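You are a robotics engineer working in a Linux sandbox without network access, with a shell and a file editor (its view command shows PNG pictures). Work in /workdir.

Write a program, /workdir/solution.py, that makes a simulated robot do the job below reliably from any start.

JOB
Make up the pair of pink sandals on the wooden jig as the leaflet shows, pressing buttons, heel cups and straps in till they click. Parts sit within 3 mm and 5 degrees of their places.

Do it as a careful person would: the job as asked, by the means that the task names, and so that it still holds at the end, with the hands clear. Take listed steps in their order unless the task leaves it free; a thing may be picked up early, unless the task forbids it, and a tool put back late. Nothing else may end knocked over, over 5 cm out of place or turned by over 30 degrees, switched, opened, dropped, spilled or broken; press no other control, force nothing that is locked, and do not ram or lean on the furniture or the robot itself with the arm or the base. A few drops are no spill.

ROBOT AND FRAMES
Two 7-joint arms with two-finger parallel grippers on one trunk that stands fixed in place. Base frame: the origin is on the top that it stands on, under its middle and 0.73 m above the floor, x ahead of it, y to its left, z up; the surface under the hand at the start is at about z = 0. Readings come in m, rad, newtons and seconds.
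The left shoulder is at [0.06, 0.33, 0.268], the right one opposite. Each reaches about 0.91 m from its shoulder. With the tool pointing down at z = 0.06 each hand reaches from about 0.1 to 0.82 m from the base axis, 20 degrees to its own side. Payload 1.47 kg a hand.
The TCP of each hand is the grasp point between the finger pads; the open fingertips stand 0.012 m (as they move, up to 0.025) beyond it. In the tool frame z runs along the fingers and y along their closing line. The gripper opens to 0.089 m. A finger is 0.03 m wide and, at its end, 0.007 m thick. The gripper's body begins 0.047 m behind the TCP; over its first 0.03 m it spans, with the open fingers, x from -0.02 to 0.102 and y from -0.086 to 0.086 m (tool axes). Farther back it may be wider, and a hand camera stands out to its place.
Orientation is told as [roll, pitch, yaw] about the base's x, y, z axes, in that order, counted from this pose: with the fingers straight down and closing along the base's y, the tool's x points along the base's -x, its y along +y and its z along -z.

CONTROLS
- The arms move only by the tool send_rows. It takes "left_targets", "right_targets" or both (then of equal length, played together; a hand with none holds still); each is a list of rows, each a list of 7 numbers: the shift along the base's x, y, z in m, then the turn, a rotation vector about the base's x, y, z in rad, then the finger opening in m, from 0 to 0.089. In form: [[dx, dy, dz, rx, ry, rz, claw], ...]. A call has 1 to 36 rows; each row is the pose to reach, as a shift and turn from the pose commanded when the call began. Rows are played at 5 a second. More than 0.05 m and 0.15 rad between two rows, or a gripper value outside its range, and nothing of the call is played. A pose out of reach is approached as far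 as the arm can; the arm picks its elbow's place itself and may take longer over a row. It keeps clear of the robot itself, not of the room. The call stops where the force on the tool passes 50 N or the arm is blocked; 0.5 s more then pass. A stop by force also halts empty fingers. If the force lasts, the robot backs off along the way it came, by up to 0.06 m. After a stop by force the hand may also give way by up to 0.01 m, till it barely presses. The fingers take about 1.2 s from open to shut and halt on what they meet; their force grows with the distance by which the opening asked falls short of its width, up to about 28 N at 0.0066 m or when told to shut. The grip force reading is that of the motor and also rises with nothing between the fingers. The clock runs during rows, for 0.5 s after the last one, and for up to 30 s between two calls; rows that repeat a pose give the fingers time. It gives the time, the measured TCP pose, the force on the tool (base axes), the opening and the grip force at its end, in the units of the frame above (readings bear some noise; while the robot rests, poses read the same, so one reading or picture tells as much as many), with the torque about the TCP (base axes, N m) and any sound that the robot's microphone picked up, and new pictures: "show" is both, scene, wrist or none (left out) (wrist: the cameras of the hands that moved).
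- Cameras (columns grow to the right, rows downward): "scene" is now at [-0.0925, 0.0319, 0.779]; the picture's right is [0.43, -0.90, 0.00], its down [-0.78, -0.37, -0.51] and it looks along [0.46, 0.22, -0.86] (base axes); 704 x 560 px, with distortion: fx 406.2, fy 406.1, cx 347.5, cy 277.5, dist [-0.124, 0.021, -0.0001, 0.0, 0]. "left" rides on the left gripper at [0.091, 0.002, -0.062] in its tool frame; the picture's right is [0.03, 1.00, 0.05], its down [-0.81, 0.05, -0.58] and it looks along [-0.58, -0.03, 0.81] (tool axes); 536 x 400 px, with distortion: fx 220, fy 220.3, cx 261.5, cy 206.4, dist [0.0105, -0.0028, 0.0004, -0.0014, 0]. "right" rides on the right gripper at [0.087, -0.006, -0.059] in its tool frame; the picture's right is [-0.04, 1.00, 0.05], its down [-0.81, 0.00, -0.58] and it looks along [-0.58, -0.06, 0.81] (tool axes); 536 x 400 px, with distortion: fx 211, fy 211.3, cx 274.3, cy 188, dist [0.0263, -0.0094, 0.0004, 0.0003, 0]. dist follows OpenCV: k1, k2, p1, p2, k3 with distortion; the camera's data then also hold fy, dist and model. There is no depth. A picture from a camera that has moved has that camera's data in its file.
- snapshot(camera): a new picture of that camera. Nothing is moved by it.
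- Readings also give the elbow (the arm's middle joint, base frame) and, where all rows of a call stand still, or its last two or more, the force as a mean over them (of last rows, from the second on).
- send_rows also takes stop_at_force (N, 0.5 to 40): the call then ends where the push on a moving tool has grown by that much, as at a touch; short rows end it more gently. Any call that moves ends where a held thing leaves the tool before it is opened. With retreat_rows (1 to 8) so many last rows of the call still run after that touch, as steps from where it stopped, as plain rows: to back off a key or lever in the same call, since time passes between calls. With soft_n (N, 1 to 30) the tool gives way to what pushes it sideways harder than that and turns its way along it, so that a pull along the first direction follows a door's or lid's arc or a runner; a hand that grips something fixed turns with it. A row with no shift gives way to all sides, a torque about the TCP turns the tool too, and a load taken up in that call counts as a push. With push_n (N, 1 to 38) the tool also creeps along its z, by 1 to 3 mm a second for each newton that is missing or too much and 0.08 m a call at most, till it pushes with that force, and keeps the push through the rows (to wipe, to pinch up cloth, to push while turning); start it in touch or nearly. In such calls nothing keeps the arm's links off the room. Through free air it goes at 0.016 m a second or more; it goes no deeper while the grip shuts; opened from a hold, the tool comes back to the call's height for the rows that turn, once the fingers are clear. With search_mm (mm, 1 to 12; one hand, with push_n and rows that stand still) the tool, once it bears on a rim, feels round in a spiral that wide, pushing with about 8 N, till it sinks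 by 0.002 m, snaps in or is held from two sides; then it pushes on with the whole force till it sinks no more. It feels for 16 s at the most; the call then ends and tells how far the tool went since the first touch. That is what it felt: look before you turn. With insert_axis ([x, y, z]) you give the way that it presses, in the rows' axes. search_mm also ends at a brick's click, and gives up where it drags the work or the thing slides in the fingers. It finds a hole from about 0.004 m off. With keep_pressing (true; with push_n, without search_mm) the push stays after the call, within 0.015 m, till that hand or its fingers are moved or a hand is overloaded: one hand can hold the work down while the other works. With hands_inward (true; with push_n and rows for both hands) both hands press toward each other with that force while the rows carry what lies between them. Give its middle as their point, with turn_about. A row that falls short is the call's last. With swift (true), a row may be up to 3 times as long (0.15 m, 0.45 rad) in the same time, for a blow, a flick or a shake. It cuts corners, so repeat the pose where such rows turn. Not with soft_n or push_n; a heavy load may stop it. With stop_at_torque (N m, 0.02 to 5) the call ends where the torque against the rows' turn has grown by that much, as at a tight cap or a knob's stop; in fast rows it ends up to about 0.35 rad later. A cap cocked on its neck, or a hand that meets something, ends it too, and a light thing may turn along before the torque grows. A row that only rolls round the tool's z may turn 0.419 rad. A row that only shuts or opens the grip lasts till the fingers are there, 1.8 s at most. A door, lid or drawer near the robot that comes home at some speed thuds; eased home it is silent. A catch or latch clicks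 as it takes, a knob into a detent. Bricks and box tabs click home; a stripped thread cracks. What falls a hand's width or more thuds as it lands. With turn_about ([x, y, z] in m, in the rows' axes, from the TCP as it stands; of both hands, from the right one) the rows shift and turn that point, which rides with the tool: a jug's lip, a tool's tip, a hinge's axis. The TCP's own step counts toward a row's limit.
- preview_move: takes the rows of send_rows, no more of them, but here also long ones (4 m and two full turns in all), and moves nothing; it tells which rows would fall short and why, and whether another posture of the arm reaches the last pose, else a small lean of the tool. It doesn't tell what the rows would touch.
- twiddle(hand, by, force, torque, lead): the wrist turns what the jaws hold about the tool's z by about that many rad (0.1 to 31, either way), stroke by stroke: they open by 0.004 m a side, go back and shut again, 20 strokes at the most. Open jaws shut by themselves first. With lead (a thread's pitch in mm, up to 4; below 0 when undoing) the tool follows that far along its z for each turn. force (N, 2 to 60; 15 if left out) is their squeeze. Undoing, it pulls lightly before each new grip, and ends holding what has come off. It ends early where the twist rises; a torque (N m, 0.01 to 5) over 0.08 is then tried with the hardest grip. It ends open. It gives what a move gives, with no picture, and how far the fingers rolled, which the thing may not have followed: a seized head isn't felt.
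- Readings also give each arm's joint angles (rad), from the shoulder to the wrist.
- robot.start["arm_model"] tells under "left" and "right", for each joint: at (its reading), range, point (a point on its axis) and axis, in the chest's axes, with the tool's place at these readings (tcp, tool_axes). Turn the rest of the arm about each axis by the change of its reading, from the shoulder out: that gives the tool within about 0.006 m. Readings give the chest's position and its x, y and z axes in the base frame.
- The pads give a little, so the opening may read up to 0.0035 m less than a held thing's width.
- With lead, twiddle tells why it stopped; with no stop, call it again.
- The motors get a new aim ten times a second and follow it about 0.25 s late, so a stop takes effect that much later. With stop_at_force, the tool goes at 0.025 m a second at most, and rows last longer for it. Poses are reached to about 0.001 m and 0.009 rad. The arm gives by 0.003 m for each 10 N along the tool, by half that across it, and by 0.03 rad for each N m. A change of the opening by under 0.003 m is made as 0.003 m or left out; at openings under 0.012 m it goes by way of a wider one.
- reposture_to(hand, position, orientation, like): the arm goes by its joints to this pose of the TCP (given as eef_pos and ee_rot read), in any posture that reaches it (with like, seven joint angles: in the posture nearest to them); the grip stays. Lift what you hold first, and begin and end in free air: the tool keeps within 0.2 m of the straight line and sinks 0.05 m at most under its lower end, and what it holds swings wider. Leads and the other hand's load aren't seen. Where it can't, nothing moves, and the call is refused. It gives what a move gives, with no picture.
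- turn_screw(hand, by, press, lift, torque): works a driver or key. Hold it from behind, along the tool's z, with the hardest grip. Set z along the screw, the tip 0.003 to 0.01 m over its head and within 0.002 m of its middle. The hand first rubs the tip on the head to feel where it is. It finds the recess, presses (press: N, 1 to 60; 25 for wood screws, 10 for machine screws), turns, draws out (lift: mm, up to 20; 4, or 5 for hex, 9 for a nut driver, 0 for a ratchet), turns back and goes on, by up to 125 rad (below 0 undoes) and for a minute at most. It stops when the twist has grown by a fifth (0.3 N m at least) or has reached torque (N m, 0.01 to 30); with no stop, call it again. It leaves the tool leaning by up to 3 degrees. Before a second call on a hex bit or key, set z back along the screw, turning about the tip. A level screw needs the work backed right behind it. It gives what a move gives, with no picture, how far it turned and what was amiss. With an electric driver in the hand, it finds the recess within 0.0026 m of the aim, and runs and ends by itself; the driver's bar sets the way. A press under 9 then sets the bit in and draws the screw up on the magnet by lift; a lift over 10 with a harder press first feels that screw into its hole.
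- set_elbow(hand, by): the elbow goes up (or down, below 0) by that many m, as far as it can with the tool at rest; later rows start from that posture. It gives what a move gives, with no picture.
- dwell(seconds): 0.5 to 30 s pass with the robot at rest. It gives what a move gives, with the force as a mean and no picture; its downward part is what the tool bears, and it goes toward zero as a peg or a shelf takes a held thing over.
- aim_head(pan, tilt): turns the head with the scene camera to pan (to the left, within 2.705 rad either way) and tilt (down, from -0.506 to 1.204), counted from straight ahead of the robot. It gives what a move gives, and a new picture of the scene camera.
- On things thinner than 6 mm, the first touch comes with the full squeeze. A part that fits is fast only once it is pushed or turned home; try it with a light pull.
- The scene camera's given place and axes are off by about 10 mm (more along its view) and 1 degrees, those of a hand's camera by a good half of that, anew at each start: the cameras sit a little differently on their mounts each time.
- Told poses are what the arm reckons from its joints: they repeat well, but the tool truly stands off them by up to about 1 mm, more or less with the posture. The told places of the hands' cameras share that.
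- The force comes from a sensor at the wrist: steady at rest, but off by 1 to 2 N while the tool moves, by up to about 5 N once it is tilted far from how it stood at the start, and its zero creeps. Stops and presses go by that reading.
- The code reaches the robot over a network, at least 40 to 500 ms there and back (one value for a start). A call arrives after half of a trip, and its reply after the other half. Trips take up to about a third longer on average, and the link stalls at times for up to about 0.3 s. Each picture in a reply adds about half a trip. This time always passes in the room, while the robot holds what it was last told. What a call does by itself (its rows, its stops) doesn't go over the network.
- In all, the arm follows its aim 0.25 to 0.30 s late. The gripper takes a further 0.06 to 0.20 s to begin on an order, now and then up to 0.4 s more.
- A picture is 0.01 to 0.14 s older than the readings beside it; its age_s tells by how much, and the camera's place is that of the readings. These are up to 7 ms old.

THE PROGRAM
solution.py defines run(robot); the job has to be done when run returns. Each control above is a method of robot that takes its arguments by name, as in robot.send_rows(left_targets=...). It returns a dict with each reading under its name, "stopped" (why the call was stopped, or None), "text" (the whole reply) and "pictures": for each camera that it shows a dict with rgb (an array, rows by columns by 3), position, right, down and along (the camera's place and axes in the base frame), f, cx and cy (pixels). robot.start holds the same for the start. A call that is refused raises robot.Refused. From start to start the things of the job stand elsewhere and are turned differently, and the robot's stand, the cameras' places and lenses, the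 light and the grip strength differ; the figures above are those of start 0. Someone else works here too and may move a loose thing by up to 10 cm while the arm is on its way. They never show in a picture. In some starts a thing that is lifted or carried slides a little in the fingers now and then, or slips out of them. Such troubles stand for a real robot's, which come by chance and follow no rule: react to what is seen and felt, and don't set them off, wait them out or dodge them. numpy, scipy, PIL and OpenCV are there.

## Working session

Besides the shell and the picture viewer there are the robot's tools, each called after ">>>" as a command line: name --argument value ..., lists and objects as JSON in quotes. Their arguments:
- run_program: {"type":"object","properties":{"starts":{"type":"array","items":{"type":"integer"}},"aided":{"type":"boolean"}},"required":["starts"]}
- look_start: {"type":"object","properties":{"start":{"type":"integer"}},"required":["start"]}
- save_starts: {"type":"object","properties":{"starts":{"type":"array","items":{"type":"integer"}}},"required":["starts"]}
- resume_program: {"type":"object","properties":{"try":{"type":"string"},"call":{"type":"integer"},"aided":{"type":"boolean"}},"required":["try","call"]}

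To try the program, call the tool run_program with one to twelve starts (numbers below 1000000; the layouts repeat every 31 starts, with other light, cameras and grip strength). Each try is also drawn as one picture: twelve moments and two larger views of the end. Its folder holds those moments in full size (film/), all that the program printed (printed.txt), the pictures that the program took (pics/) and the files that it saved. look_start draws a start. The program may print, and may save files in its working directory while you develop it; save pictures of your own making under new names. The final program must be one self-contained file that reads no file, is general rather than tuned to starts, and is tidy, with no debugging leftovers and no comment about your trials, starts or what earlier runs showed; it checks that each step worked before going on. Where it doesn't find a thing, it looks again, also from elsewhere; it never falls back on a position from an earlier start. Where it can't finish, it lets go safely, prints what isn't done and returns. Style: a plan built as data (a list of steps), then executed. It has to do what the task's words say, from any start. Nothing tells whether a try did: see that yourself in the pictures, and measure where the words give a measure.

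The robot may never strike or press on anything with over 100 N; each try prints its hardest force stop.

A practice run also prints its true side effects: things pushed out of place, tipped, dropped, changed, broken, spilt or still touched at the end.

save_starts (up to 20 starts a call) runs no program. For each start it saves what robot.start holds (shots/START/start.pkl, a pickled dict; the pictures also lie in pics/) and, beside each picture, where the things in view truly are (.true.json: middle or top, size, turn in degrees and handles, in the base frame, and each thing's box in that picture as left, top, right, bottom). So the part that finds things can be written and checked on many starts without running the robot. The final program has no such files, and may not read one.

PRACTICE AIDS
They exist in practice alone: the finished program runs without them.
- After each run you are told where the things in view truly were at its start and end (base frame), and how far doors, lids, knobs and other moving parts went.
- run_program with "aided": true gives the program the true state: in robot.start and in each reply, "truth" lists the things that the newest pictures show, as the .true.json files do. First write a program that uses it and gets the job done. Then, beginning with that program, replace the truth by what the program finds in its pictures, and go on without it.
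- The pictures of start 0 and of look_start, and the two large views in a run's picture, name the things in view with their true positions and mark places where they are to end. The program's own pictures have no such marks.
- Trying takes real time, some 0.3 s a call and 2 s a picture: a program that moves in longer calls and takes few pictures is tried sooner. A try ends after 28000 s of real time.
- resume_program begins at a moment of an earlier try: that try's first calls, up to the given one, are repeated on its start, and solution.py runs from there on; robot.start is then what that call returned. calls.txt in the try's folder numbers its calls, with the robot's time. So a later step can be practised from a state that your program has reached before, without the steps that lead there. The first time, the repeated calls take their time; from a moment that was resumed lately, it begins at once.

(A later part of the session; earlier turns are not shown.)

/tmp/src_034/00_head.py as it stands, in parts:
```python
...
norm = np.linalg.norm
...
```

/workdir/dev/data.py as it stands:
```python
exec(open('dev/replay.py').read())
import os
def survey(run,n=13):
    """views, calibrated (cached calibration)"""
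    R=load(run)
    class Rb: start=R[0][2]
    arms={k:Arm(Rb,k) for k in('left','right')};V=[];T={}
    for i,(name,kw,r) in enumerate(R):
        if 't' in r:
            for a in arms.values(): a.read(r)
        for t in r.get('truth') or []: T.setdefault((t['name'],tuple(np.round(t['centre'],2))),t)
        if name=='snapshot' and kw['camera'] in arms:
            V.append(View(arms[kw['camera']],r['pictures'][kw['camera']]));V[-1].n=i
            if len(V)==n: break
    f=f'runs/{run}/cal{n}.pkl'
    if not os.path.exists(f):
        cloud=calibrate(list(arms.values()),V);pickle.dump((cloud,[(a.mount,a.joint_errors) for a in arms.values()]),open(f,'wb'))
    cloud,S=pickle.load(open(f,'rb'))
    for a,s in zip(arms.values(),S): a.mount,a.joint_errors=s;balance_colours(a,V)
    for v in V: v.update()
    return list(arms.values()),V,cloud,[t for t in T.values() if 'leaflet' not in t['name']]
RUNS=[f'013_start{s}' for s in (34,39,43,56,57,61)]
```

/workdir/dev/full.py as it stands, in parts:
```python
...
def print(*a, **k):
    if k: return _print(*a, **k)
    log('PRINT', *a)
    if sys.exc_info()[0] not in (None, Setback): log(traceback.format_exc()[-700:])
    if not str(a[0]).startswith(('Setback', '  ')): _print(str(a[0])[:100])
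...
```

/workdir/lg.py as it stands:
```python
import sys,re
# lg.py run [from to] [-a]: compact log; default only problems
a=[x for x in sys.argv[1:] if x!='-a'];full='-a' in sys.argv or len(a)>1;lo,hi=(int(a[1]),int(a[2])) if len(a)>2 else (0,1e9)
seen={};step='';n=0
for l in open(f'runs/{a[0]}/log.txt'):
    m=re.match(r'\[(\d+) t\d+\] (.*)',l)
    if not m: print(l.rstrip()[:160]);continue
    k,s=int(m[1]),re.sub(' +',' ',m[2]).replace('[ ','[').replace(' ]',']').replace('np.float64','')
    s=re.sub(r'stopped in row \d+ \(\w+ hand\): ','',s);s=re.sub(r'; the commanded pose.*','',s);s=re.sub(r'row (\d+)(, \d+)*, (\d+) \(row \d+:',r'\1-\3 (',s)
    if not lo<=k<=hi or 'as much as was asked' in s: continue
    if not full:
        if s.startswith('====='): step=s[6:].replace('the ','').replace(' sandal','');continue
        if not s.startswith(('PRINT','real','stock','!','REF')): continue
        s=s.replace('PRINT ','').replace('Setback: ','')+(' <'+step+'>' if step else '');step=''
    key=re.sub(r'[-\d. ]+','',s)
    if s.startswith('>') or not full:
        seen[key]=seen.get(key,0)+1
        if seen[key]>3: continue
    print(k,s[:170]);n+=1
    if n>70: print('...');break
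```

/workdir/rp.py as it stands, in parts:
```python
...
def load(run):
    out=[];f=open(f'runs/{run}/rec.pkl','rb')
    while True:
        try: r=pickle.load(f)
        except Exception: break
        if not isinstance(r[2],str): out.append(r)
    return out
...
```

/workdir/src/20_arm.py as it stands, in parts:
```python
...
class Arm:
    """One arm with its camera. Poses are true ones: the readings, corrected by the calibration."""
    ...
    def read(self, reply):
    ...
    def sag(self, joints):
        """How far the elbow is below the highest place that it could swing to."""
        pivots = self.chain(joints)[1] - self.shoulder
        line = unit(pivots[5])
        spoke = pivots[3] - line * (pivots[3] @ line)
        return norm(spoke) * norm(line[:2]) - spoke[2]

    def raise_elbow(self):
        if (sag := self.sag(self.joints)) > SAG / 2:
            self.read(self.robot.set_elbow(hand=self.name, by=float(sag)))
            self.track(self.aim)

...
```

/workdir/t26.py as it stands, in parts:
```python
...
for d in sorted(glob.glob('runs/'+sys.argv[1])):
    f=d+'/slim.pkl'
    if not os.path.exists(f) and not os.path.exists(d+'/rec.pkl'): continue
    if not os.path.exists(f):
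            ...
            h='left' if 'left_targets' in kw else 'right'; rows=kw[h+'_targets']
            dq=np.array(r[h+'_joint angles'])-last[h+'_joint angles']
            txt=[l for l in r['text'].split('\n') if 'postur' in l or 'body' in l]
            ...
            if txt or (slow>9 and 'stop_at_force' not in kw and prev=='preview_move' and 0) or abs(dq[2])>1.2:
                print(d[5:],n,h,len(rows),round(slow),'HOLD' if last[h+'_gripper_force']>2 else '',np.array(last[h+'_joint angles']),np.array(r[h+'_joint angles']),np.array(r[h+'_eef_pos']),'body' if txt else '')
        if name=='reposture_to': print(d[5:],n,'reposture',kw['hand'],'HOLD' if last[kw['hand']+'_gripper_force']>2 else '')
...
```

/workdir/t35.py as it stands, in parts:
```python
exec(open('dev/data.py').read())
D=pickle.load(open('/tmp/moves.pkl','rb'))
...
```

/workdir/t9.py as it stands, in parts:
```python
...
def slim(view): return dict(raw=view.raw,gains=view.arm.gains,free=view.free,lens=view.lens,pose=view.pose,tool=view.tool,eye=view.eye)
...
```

```bash
cd /workdir && for s in 141 138; do echo == $s; python lg.py 035_start$s; done; grep -l Error runs/035*/log.txt; OMP_NUM_THREADS=1 python t26.py '035*' | cut -c1-190; cat > t36.py <<'E'
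exec(open('dev/data.py').read())
for d in sorted(glob.glob('runs/'+sys.argv[1])):
    R=pickle.load(open(d+'/slim.pkl','rb'))
    class Rb: start=pickle.load(open(d+'/rec.pkl','rb'))[2]
    arms={k:Arm(Rb,k) for k in('left','right')};last=R[0][2];o=[];S=[]
    for n,(name,kw,r) in enumerate(R):
        if name=='set_elbow':
            h=kw['hand'];a=arms[h];o.append((n,h[0],round(r['t']-last['t']),int(kw['by']*1000),int(a.sag(np.array(r[h+'_joint angles']))*1000),int(norm(np.subtract(r[h+'_eef_pos'],last[h+'_eef_pos']))*1000)))
        if 't' in r: last=r;S+=[max(a.sag(np.array(r[h+'_joint angles'])) for h,a in arms.items())]
    print(d,len(o),'max sag',max(S),' '.join('%d%s:%ds %d>%d/%d'%x for x in o))
E
python t36.py '035*'
```

```text
== 141
54 stock -0.001 172.817 Counter() [('heel cup', (0.54))] <place outsole of left>
94 stock -0.001 173.355 Counter() [('heel cup', (0.58))]
123 the outsole doesn't sit on its seat <place outsole of left>
164 the outsole doesn't sit on its seat <place outsole of right>
186 the fingers didn't close on the midsole <place midsole of left>
307 ! slid footbed 0.338 0.586 [3. 0.85 4.29 -1.69 -110.08 -2.92] <place footbed of right>
313 ! miss footbed (0, 0)
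400 ! miss button (0, 0) <place button of left>
408 ! miss button (-1, 0)
416 ! miss button (1, 0)
542 the held thing left the tool <place heel cup of left>
631 the arm fell short <place buckle strap of left>
638 ! stroke [0.8 0.63 0.03] [0.72 0.63 0.03] [0.72 0.63 0.03] -0.94 [-0.9 -0.5 0.2] <place buckle strap of left>
639 the buckle strap left no room for a grip
779 the flower strap wasn't where it was expected <place flower strap of left>
792 ! stroke [0.78 0.76 0.03] [0.73 0.67 0.03] [0.73 0.67 0.03] -0.819 [-1. -0.6 0.2] <place flower strap of left>
793 the flower strap left no room for a grip
914 the held thing left the tool <place flower strap of right>
991 ! slid flower strap 0.133 0.512 [0.36 0.35 6.42 -27.98 -5.86 8.59] <place flower strap of right>
1015 Both sandals are made up. <press flower strap of right>
1015 real 1342.722589969635 cpu 171.521343724
== 138
57 stock -0.006 164.367 Counter({('heel cup', 0): 1}) [('buckle strap', (0.57))] <place outsole of left>
99 stock -0.006 164.42 Counter({('heel cup', 0): 1}) [('flower strap', (0.58)), ('buckle strap', (0.58))]
473 ! slid heel cup 0.459 0.591 [-6.46 0.01 2.59 -5.34 25.13 -5.74] <place heel cup of left>
481 ! miss heel cup (0, 0)
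489 ! miss heel cup (-1, 0)
494 ! miss heel cup (1, 0)
518 the heel cup didn't go onto its seat
521 ! slid heel cup 0.44 0.694 [6.19 0.08 -2.37 1.27 -20.98 1.82]
539 ! slid heel cup 0.417 0.593 [-5.76 -0.31 2.52 -8.14 7.19 -5.9] <place heel cup of left>
587 the heel cup didn't go onto its seat
590 ! slid heel cup 0.489 0.692 [5.24 -0. -2.11 1.47 0.51 2.92]
608 ! slid heel cup 0.439 0.586 [-6.54 0.09 2.62 -4.02 21.93 -2.93] <place heel cup of left>
652 the heel cup didn't go onto its seat
753 stock -0.007 164.42 Counter() [('buckle strap', (0.53))] <place heel cup of right>
787 stock -0.007 164.42 Counter({('heel cup', 0): 1}) [('buckle strap', (0.53))]
787 no loose heel cup is to be seen
840 stock -0.007 164.42 Counter() [('buckle strap', (0.57))] <place heel cup of right>
874 stock -0.007 164.42 Counter() []
888 ! slid heel cup 0.52 0.669 [-2.97 -0.18 3.98 -2.96 17.39 -2.75]
1065 ! miss flower strap (0, 0) <place flower strap of left>
1069 ! miss flower strap (-1, 0)
1074 ! miss flower strap (1, 0)
1078 ! miss flower strap (0, -1)
1166 Both sandals are made up. <press flower strap of right>
1166 real 2054.718430995941 cpu 174.32152111
035_start138 330 left 18 2  [-0.07 -0.5  -0.56  2.16 -0.26  1.41 -2.01] [ 0.41 -0.05  0.77  2.57  0.06  0.62  1.95] [ 0.21 -0.02  0.08] 
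035_start138 1106 right 36 6 HOLD [ 0.26  0.52  0.74  1.85 -0.43  0.94 -2.08] [ 1.09  0.38 -0.54  2.21 -0.54  1.33  2.56] [ 0.41 -0.28  0.1 ] 
035_start138 1119 right 15 2 HOLD [ 0.96  0.74 -0.51  1.84 -0.18  1.57  2.64] [ 1.98 -0.25 -1.78  2.59  0.41  0.7   0.93] [ 0.37 -0.17  0.06] 
035_start141 595 reposture left 
035_start141 824 left 22 6  [-0.35  0.27 -0.26  2.17  0.45  0.79  1.11] [-1.75  0.91  0.99  1.92  0.31  0.86 -1.99] [0.51 0.62 0.08] 
runs/035_start138 15 max sag 0.06648843742377418 11r:2s 28>3/0 16r:2s 28>9/0 21r:2s 61>4/0 49l:2s 47>7/0 404l:2s 36>9/0 708r:2s 54>7/0 713r:2s 30>8/0 718r:2s 61>4/0 745l:2s 36>7/0 800r:2s 57>4/0 805r:2s 45>3/0 832l:2s 62>5/0 940l:2s 66>2/1 1032l:2s 48>6/0 1164r:2s 32>3/0
runs/035_start141 13 max sag 0.08098416470804146 15r:1s 30>10/0 20r:2s 64>3/0 59l:2s 38>5/1 86l:2s 80>0/0 177l:2s 39>5/0 214l:2s 55>8/1 454r:2s 32>6/0 471l:2s 80>2/1 590l:1s 51>6/0 671l:2s 68>22/0 684l:2s 45>5/0 825l:1s 55>6/0 955l:1s 30>2/0
```

```bash
cd /workdir && ls && wc -l src/*
```

```text
ba.py
build.py
c.py
dev
ed.py
lg.py
log.txt
lst.py
mfit.py
mos.py
pics
rect.py
rp.py
rps.py
runs
shots
solution.py
src
st.py
start0
t1.py
t10.py
t11.py
t12.py
t13.py
t14.py
t15.py
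t16.py
t17.py
t18.py
t19.py
t2.py
t20.py
t21.py
t22.py
t23.py
t24.py
t25.py
t25b.py
t26.py
t27.py
t28.py
t29.py
t3.py
t30.py
t31.py
t32.py
t33.py
t34.py
t35.py
t36.py
t4.py
t5.py
t6.py
t7.py
t8.py
t9.py
v
xlib.py
    82 src/00_head.py
    69 src/10_mesh.py
   132 src/11_shapes.py
   246 src/20_arm.py
   175 src/25_view.py
   127 src/30_fit.py
   238 src/40_find.py
   146 src/50_bench.py
   218 src/60_plan.py
   447 src/70_work.py
    50 src/90_run.py
  1930 total
```

```bash
cd /workdir && cat src/70_work.py
```

```text
# ---------------------------------------------------------------- getting about and looking

# Places of a hand from which the whole bench is seen: bearing from the arm's stand (degrees), distance
# from it (m), the hand's turn against that bearing and its lean (degrees).
LOOKOUTS = {"right": [(50, .38, 320, 15), (15, .32, 250, 30), (20, .34, 170, 25), (30, .38, 100, 30), (25, .3, 35, 15)],
            "left": [(45, .4, 325, 10), (15, .42, 320, 20), (-20, .42, 290, 5), (20, .42, 220, 30),
                     (45, .36, 160, 25), (35, .4, 100, 20), (30, .36, 40, 15)]}
CRUISING_HEIGHT = 0.32
SQUEEZES = {"outsole": 11 * MM, "footbed": 6 * MM}  # these soles are soft: a harder grip would narrow their holes
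# First guesses of how far a part has slid between the fingers, in mm along the tool's x and z.
SLIDES = (0, 0), (6, 0), (-6, 0), (12, 0), (-12, 0), (0, 5), (0, -5), (0, -10)


def cheapest_path(costs, first, last):
    """The cheapest chain of neighbouring cells from one cell of an array to another."""
    cells = np.argwhere(np.ones_like(costs))
    a, b = KDTree(cells).query_pairs(1.8, output_type="ndarray").T
    steps = norm(cells[a] - cells[b], axis=1) * (costs.flat[a] + costs.flat[b])
    first, *path = (np.ravel_multi_index(cell, costs.shape) for cell in (first, last))
    before = sparse.csgraph.dijkstra(sparse.csr_matrix((steps, (a, b)), (costs.size,) * 2), False, first, True)[1]
    while path[-1] != first:
        path.append(before[path[-1]])
    return tuple(cells[path[::-1]].T)


class Hold:
    """A part in the fingers; grip is the tool's pose in the part's frame."""

    def __init__(self, arm, part, width):
        self.arm, self.part, self.width = arm, part, width
        self.origin, self.losses, self.soft = part.pose, arm.losses, part.kind in SQUEEZES and width > 0.01
        self.grip = self.anchor = inv(part.pose) @ arm.pose

    @property
    def kept(self):
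        """Whether the fingers, as far as they can feel, still hold the part."""
        filled = self.soft or max(self.width - 5 * MM, 1.2 * MM) < self.arm.opening < self.width + 3 * MM
        return filled and self.arm.squeeze > 0.6 and self.arm.losses == self.losses

    def measure(self, view):
        """Finds in the hand's picture how the part sits in the fingers, where it may have slid."""
        def fit(grip, x, z, slack):
            guess = view.tool @ frame((x * MM, 0, z * MM)) @ inv(grip)
            return Fit([view], part.shape, guess, scale, (*slack, 0.02 * (part.kind != "button"), 0),
                       screens=[apply(view.tool, view.hand.points)[view.hand.faces]], axes=view.tool[:3, :3])

        part = self.part
        if not self.kept:
            raise Setback(f"the {part.kind} has left the fingers")
        free, view.free = view.free, view.filled  # the part shows in front of the fingers, too
        scale = part.scale * (1 - self.soft * (1 - self.arm.opening / self.width) * self.anchor[:3, 1] ** 2)
        steady = fit(self.anchor, 0, 0, (.0007, .001, .0004, .01, .015))
        slid = max((fit(self.grip, *slide, (.003, .001, .002, .02, .08)) for slide in SLIDES), key=lambda f: f.score)
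        pixels = [view.project(apply(pose, part.shape.skin * scale)) for pose in (steady.pose, slid.pose)]
        note("held", part.kind, steady.score, slid.score, gap(inv(view.tool) @ steady.pose, inv(self.anchor)) * 1000)
        if slid.score > max(steady.score + 0.12, FAINT) and np.median(norm(np.subtract(*pixels), axis=1)) > 2:
            note("! slid", part.kind, steady.score, slid.score, gap(inv(view.tool) @ slid.pose, inv(self.anchor)) * 1000)
            self.anchor, steady = inv(slid.pose) @ view.tool, slid
        self.grip, part.pose = inv(steady.pose) @ view.tool, steady.pose
        view.free = free * ~cover(view, [part])

    def overhang(self, relief, pose):
        """How far over this pose the part has to stay for the hand to keep off what lies under it."""
        fingers, body = (apply(pose @ self.grip, points) for points in hand_points(self.width))
        return max(relief.sunk(fingers, SNUG), relief.sunk(body, SNUG) + 4 * MM)


class Scout:
    """Takes the hands safely about the bench, and finds things on it."""

    def __init__(self, robot):
        self.robot, self.arms = robot, [Arm(robot, name) for name in ("left", "right")]
        self.bench = self.hold = self.busy = None
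        self.surveys = 0

    def route(self, arm, curve):
        """Legs along a curve of poses, drawn in and lifted as the things on the bench demand."""
        if self.bench is None:
            curve[:, 2, 3] = curve[:, 2, 3].clip(CRUISING_HEIGHT - 0.01)
            return [curve]
        part, points = None, np.vstack(hand_points(arm.opening) + hand_points(arm.claw))
        if self.hold:
            part = self.hold.part
            points = np.vstack([points, apply(inv(self.hold.grip), part.shape.skin[::5] * part.scale)])
        pulls, lifts = np.arange(-6, 16) * 0.016, np.arange(20) * 0.016
        poses = np.tile(curve[:, None, None], (1, len(pulls), len(lifts), 1, 1))
        inward = unit((arm.shoulder - poses[..., :3, 3] + 0.1 * poses[..., :3, 2]) * (1, 1, 0))
        poses[..., :3, 3] += inward * pulls[:, None, None] + Z * lifts[:, None]
        swept = points @ poses[:, :, 0, :3, :3].swapaxes(2, 3) + poses[:, :, :1, :3, 3]
        relief = Relief(self.bench, part)
        wide, near = (relief.sunk(swept, margin)[..., None] - lifts for margin in (WIDE, NEAR))
        costs = np.interp(wide, (-0.035, -0.012, 0.02), (1, 4, 12)) + np.interp(near, (-0.008, 0, 0.1), (0, 100, 900))
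        costs += np.interp(arm.intrusion(swept), (-0.05, -0.008, 0.01), (0, 3, 200))[..., None]
        costs += (4 * arm.strain(poses)).clip(0, 300)
        if self.hold:
            costs += 15 * self.bench.hazards[*np.moveaxis(self.bench.grid.cells(poses[..., :3, 3]), -1, 0)]
        path = cheapest_path(costs, (0, 6, 0), (len(curve) - 1, 6, 0))
        return np.split(poses[path], np.flatnonzero(wide[path][:-1] > -0.015) + 1)

    def follow(self, arm, goal, joints):
        """Takes a route to the goal that the arm can follow; tells whether there was one."""
        for _ in range(8 * (joints is not None)):
            arm.raise_elbow()
            routes = (self.route(arm, curve) for curve in arm.curves(goal, joints))
            if not (legs := next((legs for legs in routes if arm.can_follow(*legs)), None)):
                break
            note("route", np.vstack(legs)[:, 2, 3].max(), self.hold and self.hold.part.kind, arm.sag(arm.joints))
            if arm.cruise(legs, 0.03 if self.hold else 0.045):
                return True
        return False

    def travel(self, arm, goal):
        """Brings a hand to the goal; where that takes another posture, the arm changes it high over the bench."""
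        joints = arm.posture(goal)
        if joints is None:
            raise Setback(f"a pose is beyond the {arm.name} arm's reach")
        if not self.follow(arm, goal, joints):
            here, there = (arm.aloft(pose, CRUISING_HEIGHT + 0.02) for pose in (arm.pose, goal))
            posture = arm.solve(there, joints)
            if posture is None or not self.follow(arm, here, arm.solve(here, arm.joints)):
                raise Setback(f"the {arm.name} arm finds no way up")
            arm.swing(there, posture)
            if not self.follow(arm, goal, joints):
                raise Setback(f"the {arm.name} arm finds no way down")

    def park(self, arm):
        """Takes a hand up and aside, but no farther from the jig than the other hand needs."""
        side = np.sign(arm.shoulder[1])
        aside = 0.75 - side * (arm.shoulder - self.bench.jig.middle)[1] if self.bench else 0
        roll = (bearing(-arm.pose[:3, 0]) - bearing(arm.pose[:3, 3] - arm.shoulder)) / DEG % 360
        heading = side * np.interp(aside, (0, 0.26), (0, 45))
        self.travel(arm, arm.lookout(heading, 0.36, np.clip(roll, 50, 310), 0, CRUISING_HEIGHT))

    def go(self, arm, goal):
        """Brings a hand to the goal, with the other one out of the way."""
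        if self.busy is not arm:
            self.park(self.arms[arm is self.arms[0]])
            self.busy = arm
        self.travel(arm, goal)

    def look_at(self, place, distance, count):
        """Pictures of a place from different sides."""
        relief, hand, options, views = Relief(self.bench), np.vstack(hand_points(WIDE_OPEN)), [], []
        for arm, yaw, lean in itertools.product(self.arms, np.arange(0, 360, 30) * DEG, np.array([35, 15, -10]) * DEG):
            tool = arm.facing(place, distance, yaw, lean)
            eye = apply(tool, arm.mount[:3, 3])
            clear = relief.sunk(apply(tool, hand), WIDE) < -0.02 and arm.intrusion(apply(tool, hand)) < -0.04
            if clear and arm.strain(tool) < 0.55 and relief.sunk(np.linspace(eye, place, 30)[:20], NEAR) < 0:
                options.append((arm, tool, unit(eye - place)))
        while options and len(views) < count:
            efforts = [arm.strain(tool) + 0.3 * norm(gap(tool, arm.pose)) + 0.7 * (arm is not self.busy) + tool[2, 2]
                       for arm, tool, _ in options]
            arm, tool, side = options.pop(np.argmin(efforts))
            try:
                self.go(arm, tool)
            except Setback:
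                continue
            arm.move(claw=WIDE_OPEN)
            views.append(arm.look())
            options = [option for option in options if option[2] @ side < np.cos(30 * DEG)]
        return views

    def survey(self):
        """Looks over the whole bench, calibrates the cameras and takes stock."""
        views, aside = [], (0, 12, -12)[self.surveys % 3]
        self.surveys += 1
        for arm in self.arms[::-1]:
            for heading, *rest in LOOKOUTS[arm.name]:
                self.go(arm, arm.lookout(heading + aside, *rest, CRUISING_HEIGHT))
                arm.move(claw=WIDE_OPEN)
                views.append(arm.look())
        self.take_in(views)
        places = [part.middle for part in self.bench.parts if part.kind in UPPERS or part.score < 0.65]
        places = np.array(places + [self.bench.jig.middle])
        while len(places):
            near = norm(places - places[places[:, 1].argmax()], axis=1) < 0.16
            views += self.look_at(places[near].mean(0), 0.23, 2)
            places = places[~near]
        self.take_in(views)

    def take_in(self, views):
        spots = calibrate(self.arms, views)
        fitted = [part for part in self.bench.parts if part.seat] if self.bench else []
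        bench = Bench(self.bench.jig if fitted else find_jig(views, *WORK_AREA, spots), fitted)
        bench.take_stock(views, *WORK_AREA)
        bench.chart(views, spots, self.arms)
        self.bench = bench
        note("stock", bench.table, bench.scale * 175, bench.missing, [(p.kind, round(p.score, 2)) for p in bench.parts if p.score < .6])

    def seek(self, part):
        """Looks for a part that isn't where it was thought to be, first around that place."""
        if part in self.bench.parts:
            self.bench.parts.remove(part)
        place, views = np.r_[part.middle[:2], self.bench.table + 0.015], []
        for distance, reach in ((0.22, 0.2), (0.34, 0.4)):
            views += self.look_at(place, distance, 3)
            if len(views) > 1:
                self.bench.take_stock(views, place[:2] - reach, place[:2] + reach)
            if (part.kind, part.side) not in self.bench.missing:
                return


# ---------------------------------------------------------------- the work

Seat = namedtuple("Seat", "kind sandal base place")  # the place is in mm, in the frame of the base

# How high over its seat, in mm, each kind of part first meets it.
LEADS = {"outsole": PIN_HEIGHT, "midsole": 28, "footbed": 15.3, "button": 6.5, **dict.fromkeys(UPPERS, TAB_DEPTH)}
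# The offsets, in mm, at which a part is offered to its seat till it goes in.
FEELERS = (0, 0), (-1, 0), (1, 0), (0, -1), (0, 1), (-2.2, 0), (2.2, 0)
# How each snapping part is pressed: the fingers' opening and the spot between their tips, in mm.
PRESSES = {"button": (0, (0, 0, 9.7)), "heel cup": (34, (13, 0, 31.8)),
           **{kind: (0, (0, 0, strap["top"])) for kind, strap in STRAPS.items()}}


class Maker(Scout):
    """Fits the parts."""

    def __init__(self, robot):
        super().__init__(robot)
        self.mishaps, self.strays, self.offers, self.silences = [], [], Counter(), Counter()

    def astray(self, part, news):
        """A setback after which the part has to be looked for."""
        self.strays.append(part)
        return Setback(f"the {part.kind} {news}")

    def base(self, seat):
        return next(part for part in self.bench.parts + [self.bench.jig]
                    if part.kind == seat.base and part.side in (0, seat.sandal))

    def pose_of(self, seat):
        return self.base(seat).pose @ frame(np.multiply(seat.place, (1, seat.sandal, 1)) * MM * self.bench.scale)

    def misfit(self, part, seat):
        """How far a part's farthest point is off the seat; sideways, where the jig leaves play, it counts half."""
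        points = part.shape.solid * part.scale
        return min(norm((apply(pose, points) - apply(self.pose_of(seat), points)) * (.5, .5, 1), axis=1).max()
                   for pose in twins(part, part.pose, 15))

    def choose(self, seat):
        """A loose part for the seat: one that lies on the jig, or else the one farthest toward its side."""
        for last in (False, True):
            loose = [part for part in self.bench.parts
                     if part.kind == seat.kind and part.side in (0, seat.sandal) and not part.seat]
            if loose:
                return max(loose, key=lambda part: (self.bench.on_jig(part), part.middle[1] * seat.sandal))
            if not last:
                self.survey()
        raise Setback(f"no loose {seat.kind} is to be seen")

    def place(self, seat):
        """Brings a part onto its seat."""
        part = self.choose(seat)
        for _ in range(5):
            if self.misfit(part, seat) < 3 * MM:
                part.seat = seat
                return
            planner = Planner(self.bench, self.arms, part, self.mishaps)
            if not (transfer := planner.transfer(self.pose_of(seat))):
                if stroke := planner.stroke():
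                    self.slide(part, stroke)
                raise self.astray(part, "left no room for a grip")
            note("transfer", part.kind, transfer.arm.name, transfer.final, transfer.cost, part.middle, transfer.target[:3, 3], transfer.width,
                 np.arccos(-(transfer.pose @ transfer.grip)[2, 2]) / DEG, np.arccos(-(transfer.target @ transfer.grip)[2, 2] * .9999999) / DEG)
            self.mishaps.append((transfer.arm, transfer.pose @ transfer.grip))
            self.pick(part, transfer)
            self.mishaps.pop()
            if transfer.final:
                self.insert(seat, inv(self.pose_of(seat)) @ transfer.target)
                return
            self.set_down(transfer.target)
        raise Setback(f"the {part.kind} didn't come to lie as needed")

    def verify(self, arm, part, least, slack=1):
        """Checks in a new picture that the part is about where it is thought to be, and measures it."""
        if not self.bench.confirm([arm.look()], part, least, slack):
            raise self.astray(part, "wasn't where it was expected")

    def slide(self, part, stroke):
        """Pushes the part gently over the bench with the closed fingers."""
        arm, first, last, _ = stroke
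        self.mishaps.append((arm, first))
        arm.claw = WIDE_OPEN / 2
        self.go(arm, raised(first, HOVER))
        self.verify(arm, part, LIKELY)
        arm.move(claw=0)
        arm.move(first, last, pace=0.005, stop_at_force=5)
        note("! stroke", first[:3, 3], last[:3, 3], arm.pose[:3, 3], first[2, 2], arm.force)
        part.pose = nudged(part.pose, gap(arm.pose, first) * (.5, .5, 0, 0, 0, 0))
        arm.move(nudged(arm.pose, 0.1 * gap(first, arm.pose)), raised(arm.pose, HOVER), pace=0.01)

    def pick(self, part, transfer):
        arm, part.pose = transfer.arm, transfer.pose
        arm.claw = min(transfer.width + 0.03, WIDE_OPEN) if transfer.width > 0.021 else WIDE_OPEN
        self.go(arm, raised(part.pose @ transfer.grip, HOVER))
        self.verify(arm, part, LIKELY)
        tool = part.pose @ transfer.grip
        if not arm.can_follow(tool):
            raise Setback(f"the {arm.name} arm can't get down to the {part.kind}")
        arm.move(claw=transfer.width + 2 * PLAY)
        arm.move(raised(tool, HOVER), raised(tool, 0.02), pace=0.02)
        arm.move(tool, pace=0.005, stop_at_force=6)
        note("down", gap(arm.pose, tool) * 1000, arm.force)
        if norm(gap(arm.pose, tool)[:3]) > 3 * MM:
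            raise self.astray(part, "or something beside it stopped the fingers")
        arm.move(claw=transfer.width - SQUEEZES.get(part.kind, 8 * MM))
        arm.move()
        note("grip", transfer.width * 1000, arm.opening * 1000, arm.force)
        self.hold = Hold(arm, part, transfer.width)
        if not self.hold.kept:
            raise Setback(f"the fingers didn't close on the {part.kind}")
        self.carry(raised(arm.pose, 0.012), pace=0.006)
        self.carry(raised(tool, 0.035))
        self.hold.measure(arm.look())

    def carry(self, *legs, pace=0.015):
        if not self.hold.arm.move(*legs, pace=pace):
            raise Setback(self.hold.arm.stopped)

    def release(self):
        """Opens the fingers, lifts them off and notes where the part was left."""
        hold, arm, self.hold = self.hold, self.hold.arm, None
        hold.part.pose = arm.pose @ inv(hold.grip)
        arm.move(arm.pose)
        arm.move(claw=hold.width + 2 * PLAY)
        arm.move(raised(arm.pose, 0.012), raised(arm.pose, 0.05), pace=0.012, rest=1)

    def set_down(self, pose):
        """Puts the held part down on the bare top in this pose."""
        hold, arm = self.hold, self.hold.arm
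        self.go(arm, raised(pose @ hold.grip, 0.035))
        hold.measure(arm.look())
        tool, lowest = pose @ hold.grip, max(hold.overhang(Relief(self.bench, hold.part), pose), -2 * MM)
        self.carry(raised(tool, lowest + 0.009))
        arm.move(raised(tool, lowest), pace=0.0015, stop_at_force=3)
        note("set", lowest * 1000, gap(arm.pose, tool) * 1000, arm.force)
        self.release()
        hold.part.pose = pose
        self.verify(arm, hold.part, LIKELY)

    def over(self, seat, twist, height, aside=(0, 0)):
        """The tool's pose that holds the part over the seat; twist is the part's pose against the seat's own."""
        return raised(self.pose_of(seat) @ frame(np.r_[aside, 0] * MM) @ twist @ self.hold.grip, height)

    def sight(self, seat, twist):
        """Measures the seat past the held part; a sole hides it, so it is looked at from both sides."""
        hold, arm, base, views = self.hold, self.hold.arm, self.base(seat), []
        asides = [self.over(seat, twist, 0.06, (0, 80 * side * seat.sandal)) for side in SIDES]
        for tool in asides if seat.kind in SOLES else [self.over(seat, twist, 0.033)]:
            if arm.posture(tool) is not None:
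                self.go(arm, tool)
                views.append(arm.look())
                hold.measure(views[-1])
        bare = base.seat and not any(part.seat and self.base(part.seat) is base for part in self.bench.parts)
        if not self.bench.confirm(views, base, FAINT, 0.4) and bare:
            raise self.astray(base, "isn't to be seen on its seat")

    def offer(self, seat, twist, aside):
        """Lowers the held part toward the seat, a little aside of it; tells whether it went in."""
        hold, arm, part = self.hold, self.hold.arm, self.hold.part
        lead, sole = LEADS[part.kind] * MM * part.scale, part.kind in SOLES
        start = self.over(seat, twist, lead + 0.004)
        self.carry(at_height(start, max(arm.pose[2, 3], start[2, 3])), start)
        hold.measure(view := arm.look())
        if not sole:
            self.bench.confirm([view], self.base(seat), LIKELY, 0.2)
        lowest = max(-MM if sole else 1.5 * MM, hold.overhang(Relief(self.bench, part), self.pose_of(seat) @ twist))
        if lowest > lead - 3.5 * MM:
            raise Setback(f"the {part.kind} has slid too deep between the fingers")
        arm.settle(nudged(self.over(seat, twist, lead + 0.0025, aside), arm.yielding(-Z)))
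        feet, height = np.array([(x * MM * sole, 0, 0) for x, _ in DOWELS]), lead
        for _ in range(3):
            through = arm.shift(Z * (self.over(seat, twist, lowest)[2, 3] - arm.pose[2, 3]), pace=0.002,
                                stop_at_force=4 if hold.soft else 7)
            if sole:
                hold.measure(arm.look())
            before, height = height, apply(inv(self.pose_of(seat)) @ arm.pose @ inv(hold.grip), feet)[:, 2].max()
            note("push", part.kind, lowest * 1000, height * 1000, gap(arm.pose, self.over(seat, twist, 0))[:3] * 1000, arm.force)
            if through or not lowest + 2.2 * MM < height < before - MM:
                break
        return height < max(lowest + 2.2 * MM, lead - 6 * MM) or not hold.kept

    def insert(self, seat, twist):
        """Sets the held part on the seat, and checks it there."""
        arm, part, clicks = self.hold.arm, self.hold.part, self.hold.arm.clicks
        self.sight(seat, twist)
        for number in range(len(FEELERS)):
            self.offers[seat] += number > 0
            aside = FEELERS[self.offers[seat] % len(FEELERS) if number else 0]
            if self.offer(seat, twist, aside) or arm.clicks > clicks:
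                break
            note("! miss", part.kind, aside)
        else:
            raise Setback(f"the {part.kind} didn't go onto its seat")
        self.release()
        part.clicked = arm.clicks > clicks
        self.verify(arm, part, FAINT, 3)
        note("seated", self.misfit(part, seat) * 1000, gap(part.pose, self.pose_of(seat) @ twist) * 1000)
        if self.misfit(part, seat) > (3 if part.kind in SOLES else 4.5) * MM:
            raise self.astray(part, "doesn't sit on its seat")
        part.seat = seat

    def press(self, seat):
        """Presses the part on the seat with the fingertips, harder and harder, till it clicks."""
        part, (opening, spot) = self.bench.on(seat), PRESSES[seat.kind]
        opening, spot = opening * MM * part.scale, np.array(spot) * MM * part.scale
        options = [(arm, pose @ frame(spot + Z * fingertip(opening), rot(Z * yaw) @ DOWN))
                   for arm in self.arms for pose in twins(part, self.pose_of(seat)) for yaw in (0, np.pi)]
        arm, touch = min(options, key=lambda option: norm(gap(option[1], option[0].pose)) + option[0].strain(option[1]))
        arm.claw = opening
        self.go(arm, raised(touch, 0.015))
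        arm.move(claw=opening, rest=2)
        arm.settle(raised(touch, 0.005))
        zero, clicks = arm.force[2], arm.clicks
        for way, force in ((touch[2, 3] + MM - arm.pose[2, 3], 32), (0, 38), (0, 43)):
            if arm.clicks == clicks:
                arm.shift(Z * way, max(force + zero - arm.force[2], 0), pace=0.007)
                note("press", gap(arm.pose, touch)[:3] * 1000, arm.force - Z * zero)
        self.silences[seat] += arm.clicks == clicks and arm.pose[2, 3] < touch[2, 3] + MM
        part.clicked = arm.clicks > clicks or self.silences[seat] > 2
        if not arm.move(raised(touch, 0.002), raised(touch, 0.02)):
            arm.move(raised(touch, 0.02))
        if not part.clicked:
            raise self.astray(part, "didn't click")
        part.pose = min(twins(part, self.pose_of(seat)), key=lambda pose: norm(pose - part.pose))

    def put_back(self):
        if self.hold and self.hold.kept:
            self.set_down(self.hold.origin)

    def let_go(self):
        """Frees the working hand, with anything that it still holds lowered till it touches."""
        arm = self.busy
        if self.hold:
            if self.hold.kept:
                arm.move(at_height(arm.pose, self.bench.table + 0.03), pace=0.004, stop_at_force=3)
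            self.strays.append(self.hold.part)
            self.release()
        elif arm and arm.pose[2, 3] < 0.07:
            arm.move(raised(arm.pose, 0.05), pace=0.015)

    def seek_strays(self):
        while self.strays:
            self.seek(self.strays.pop())
```

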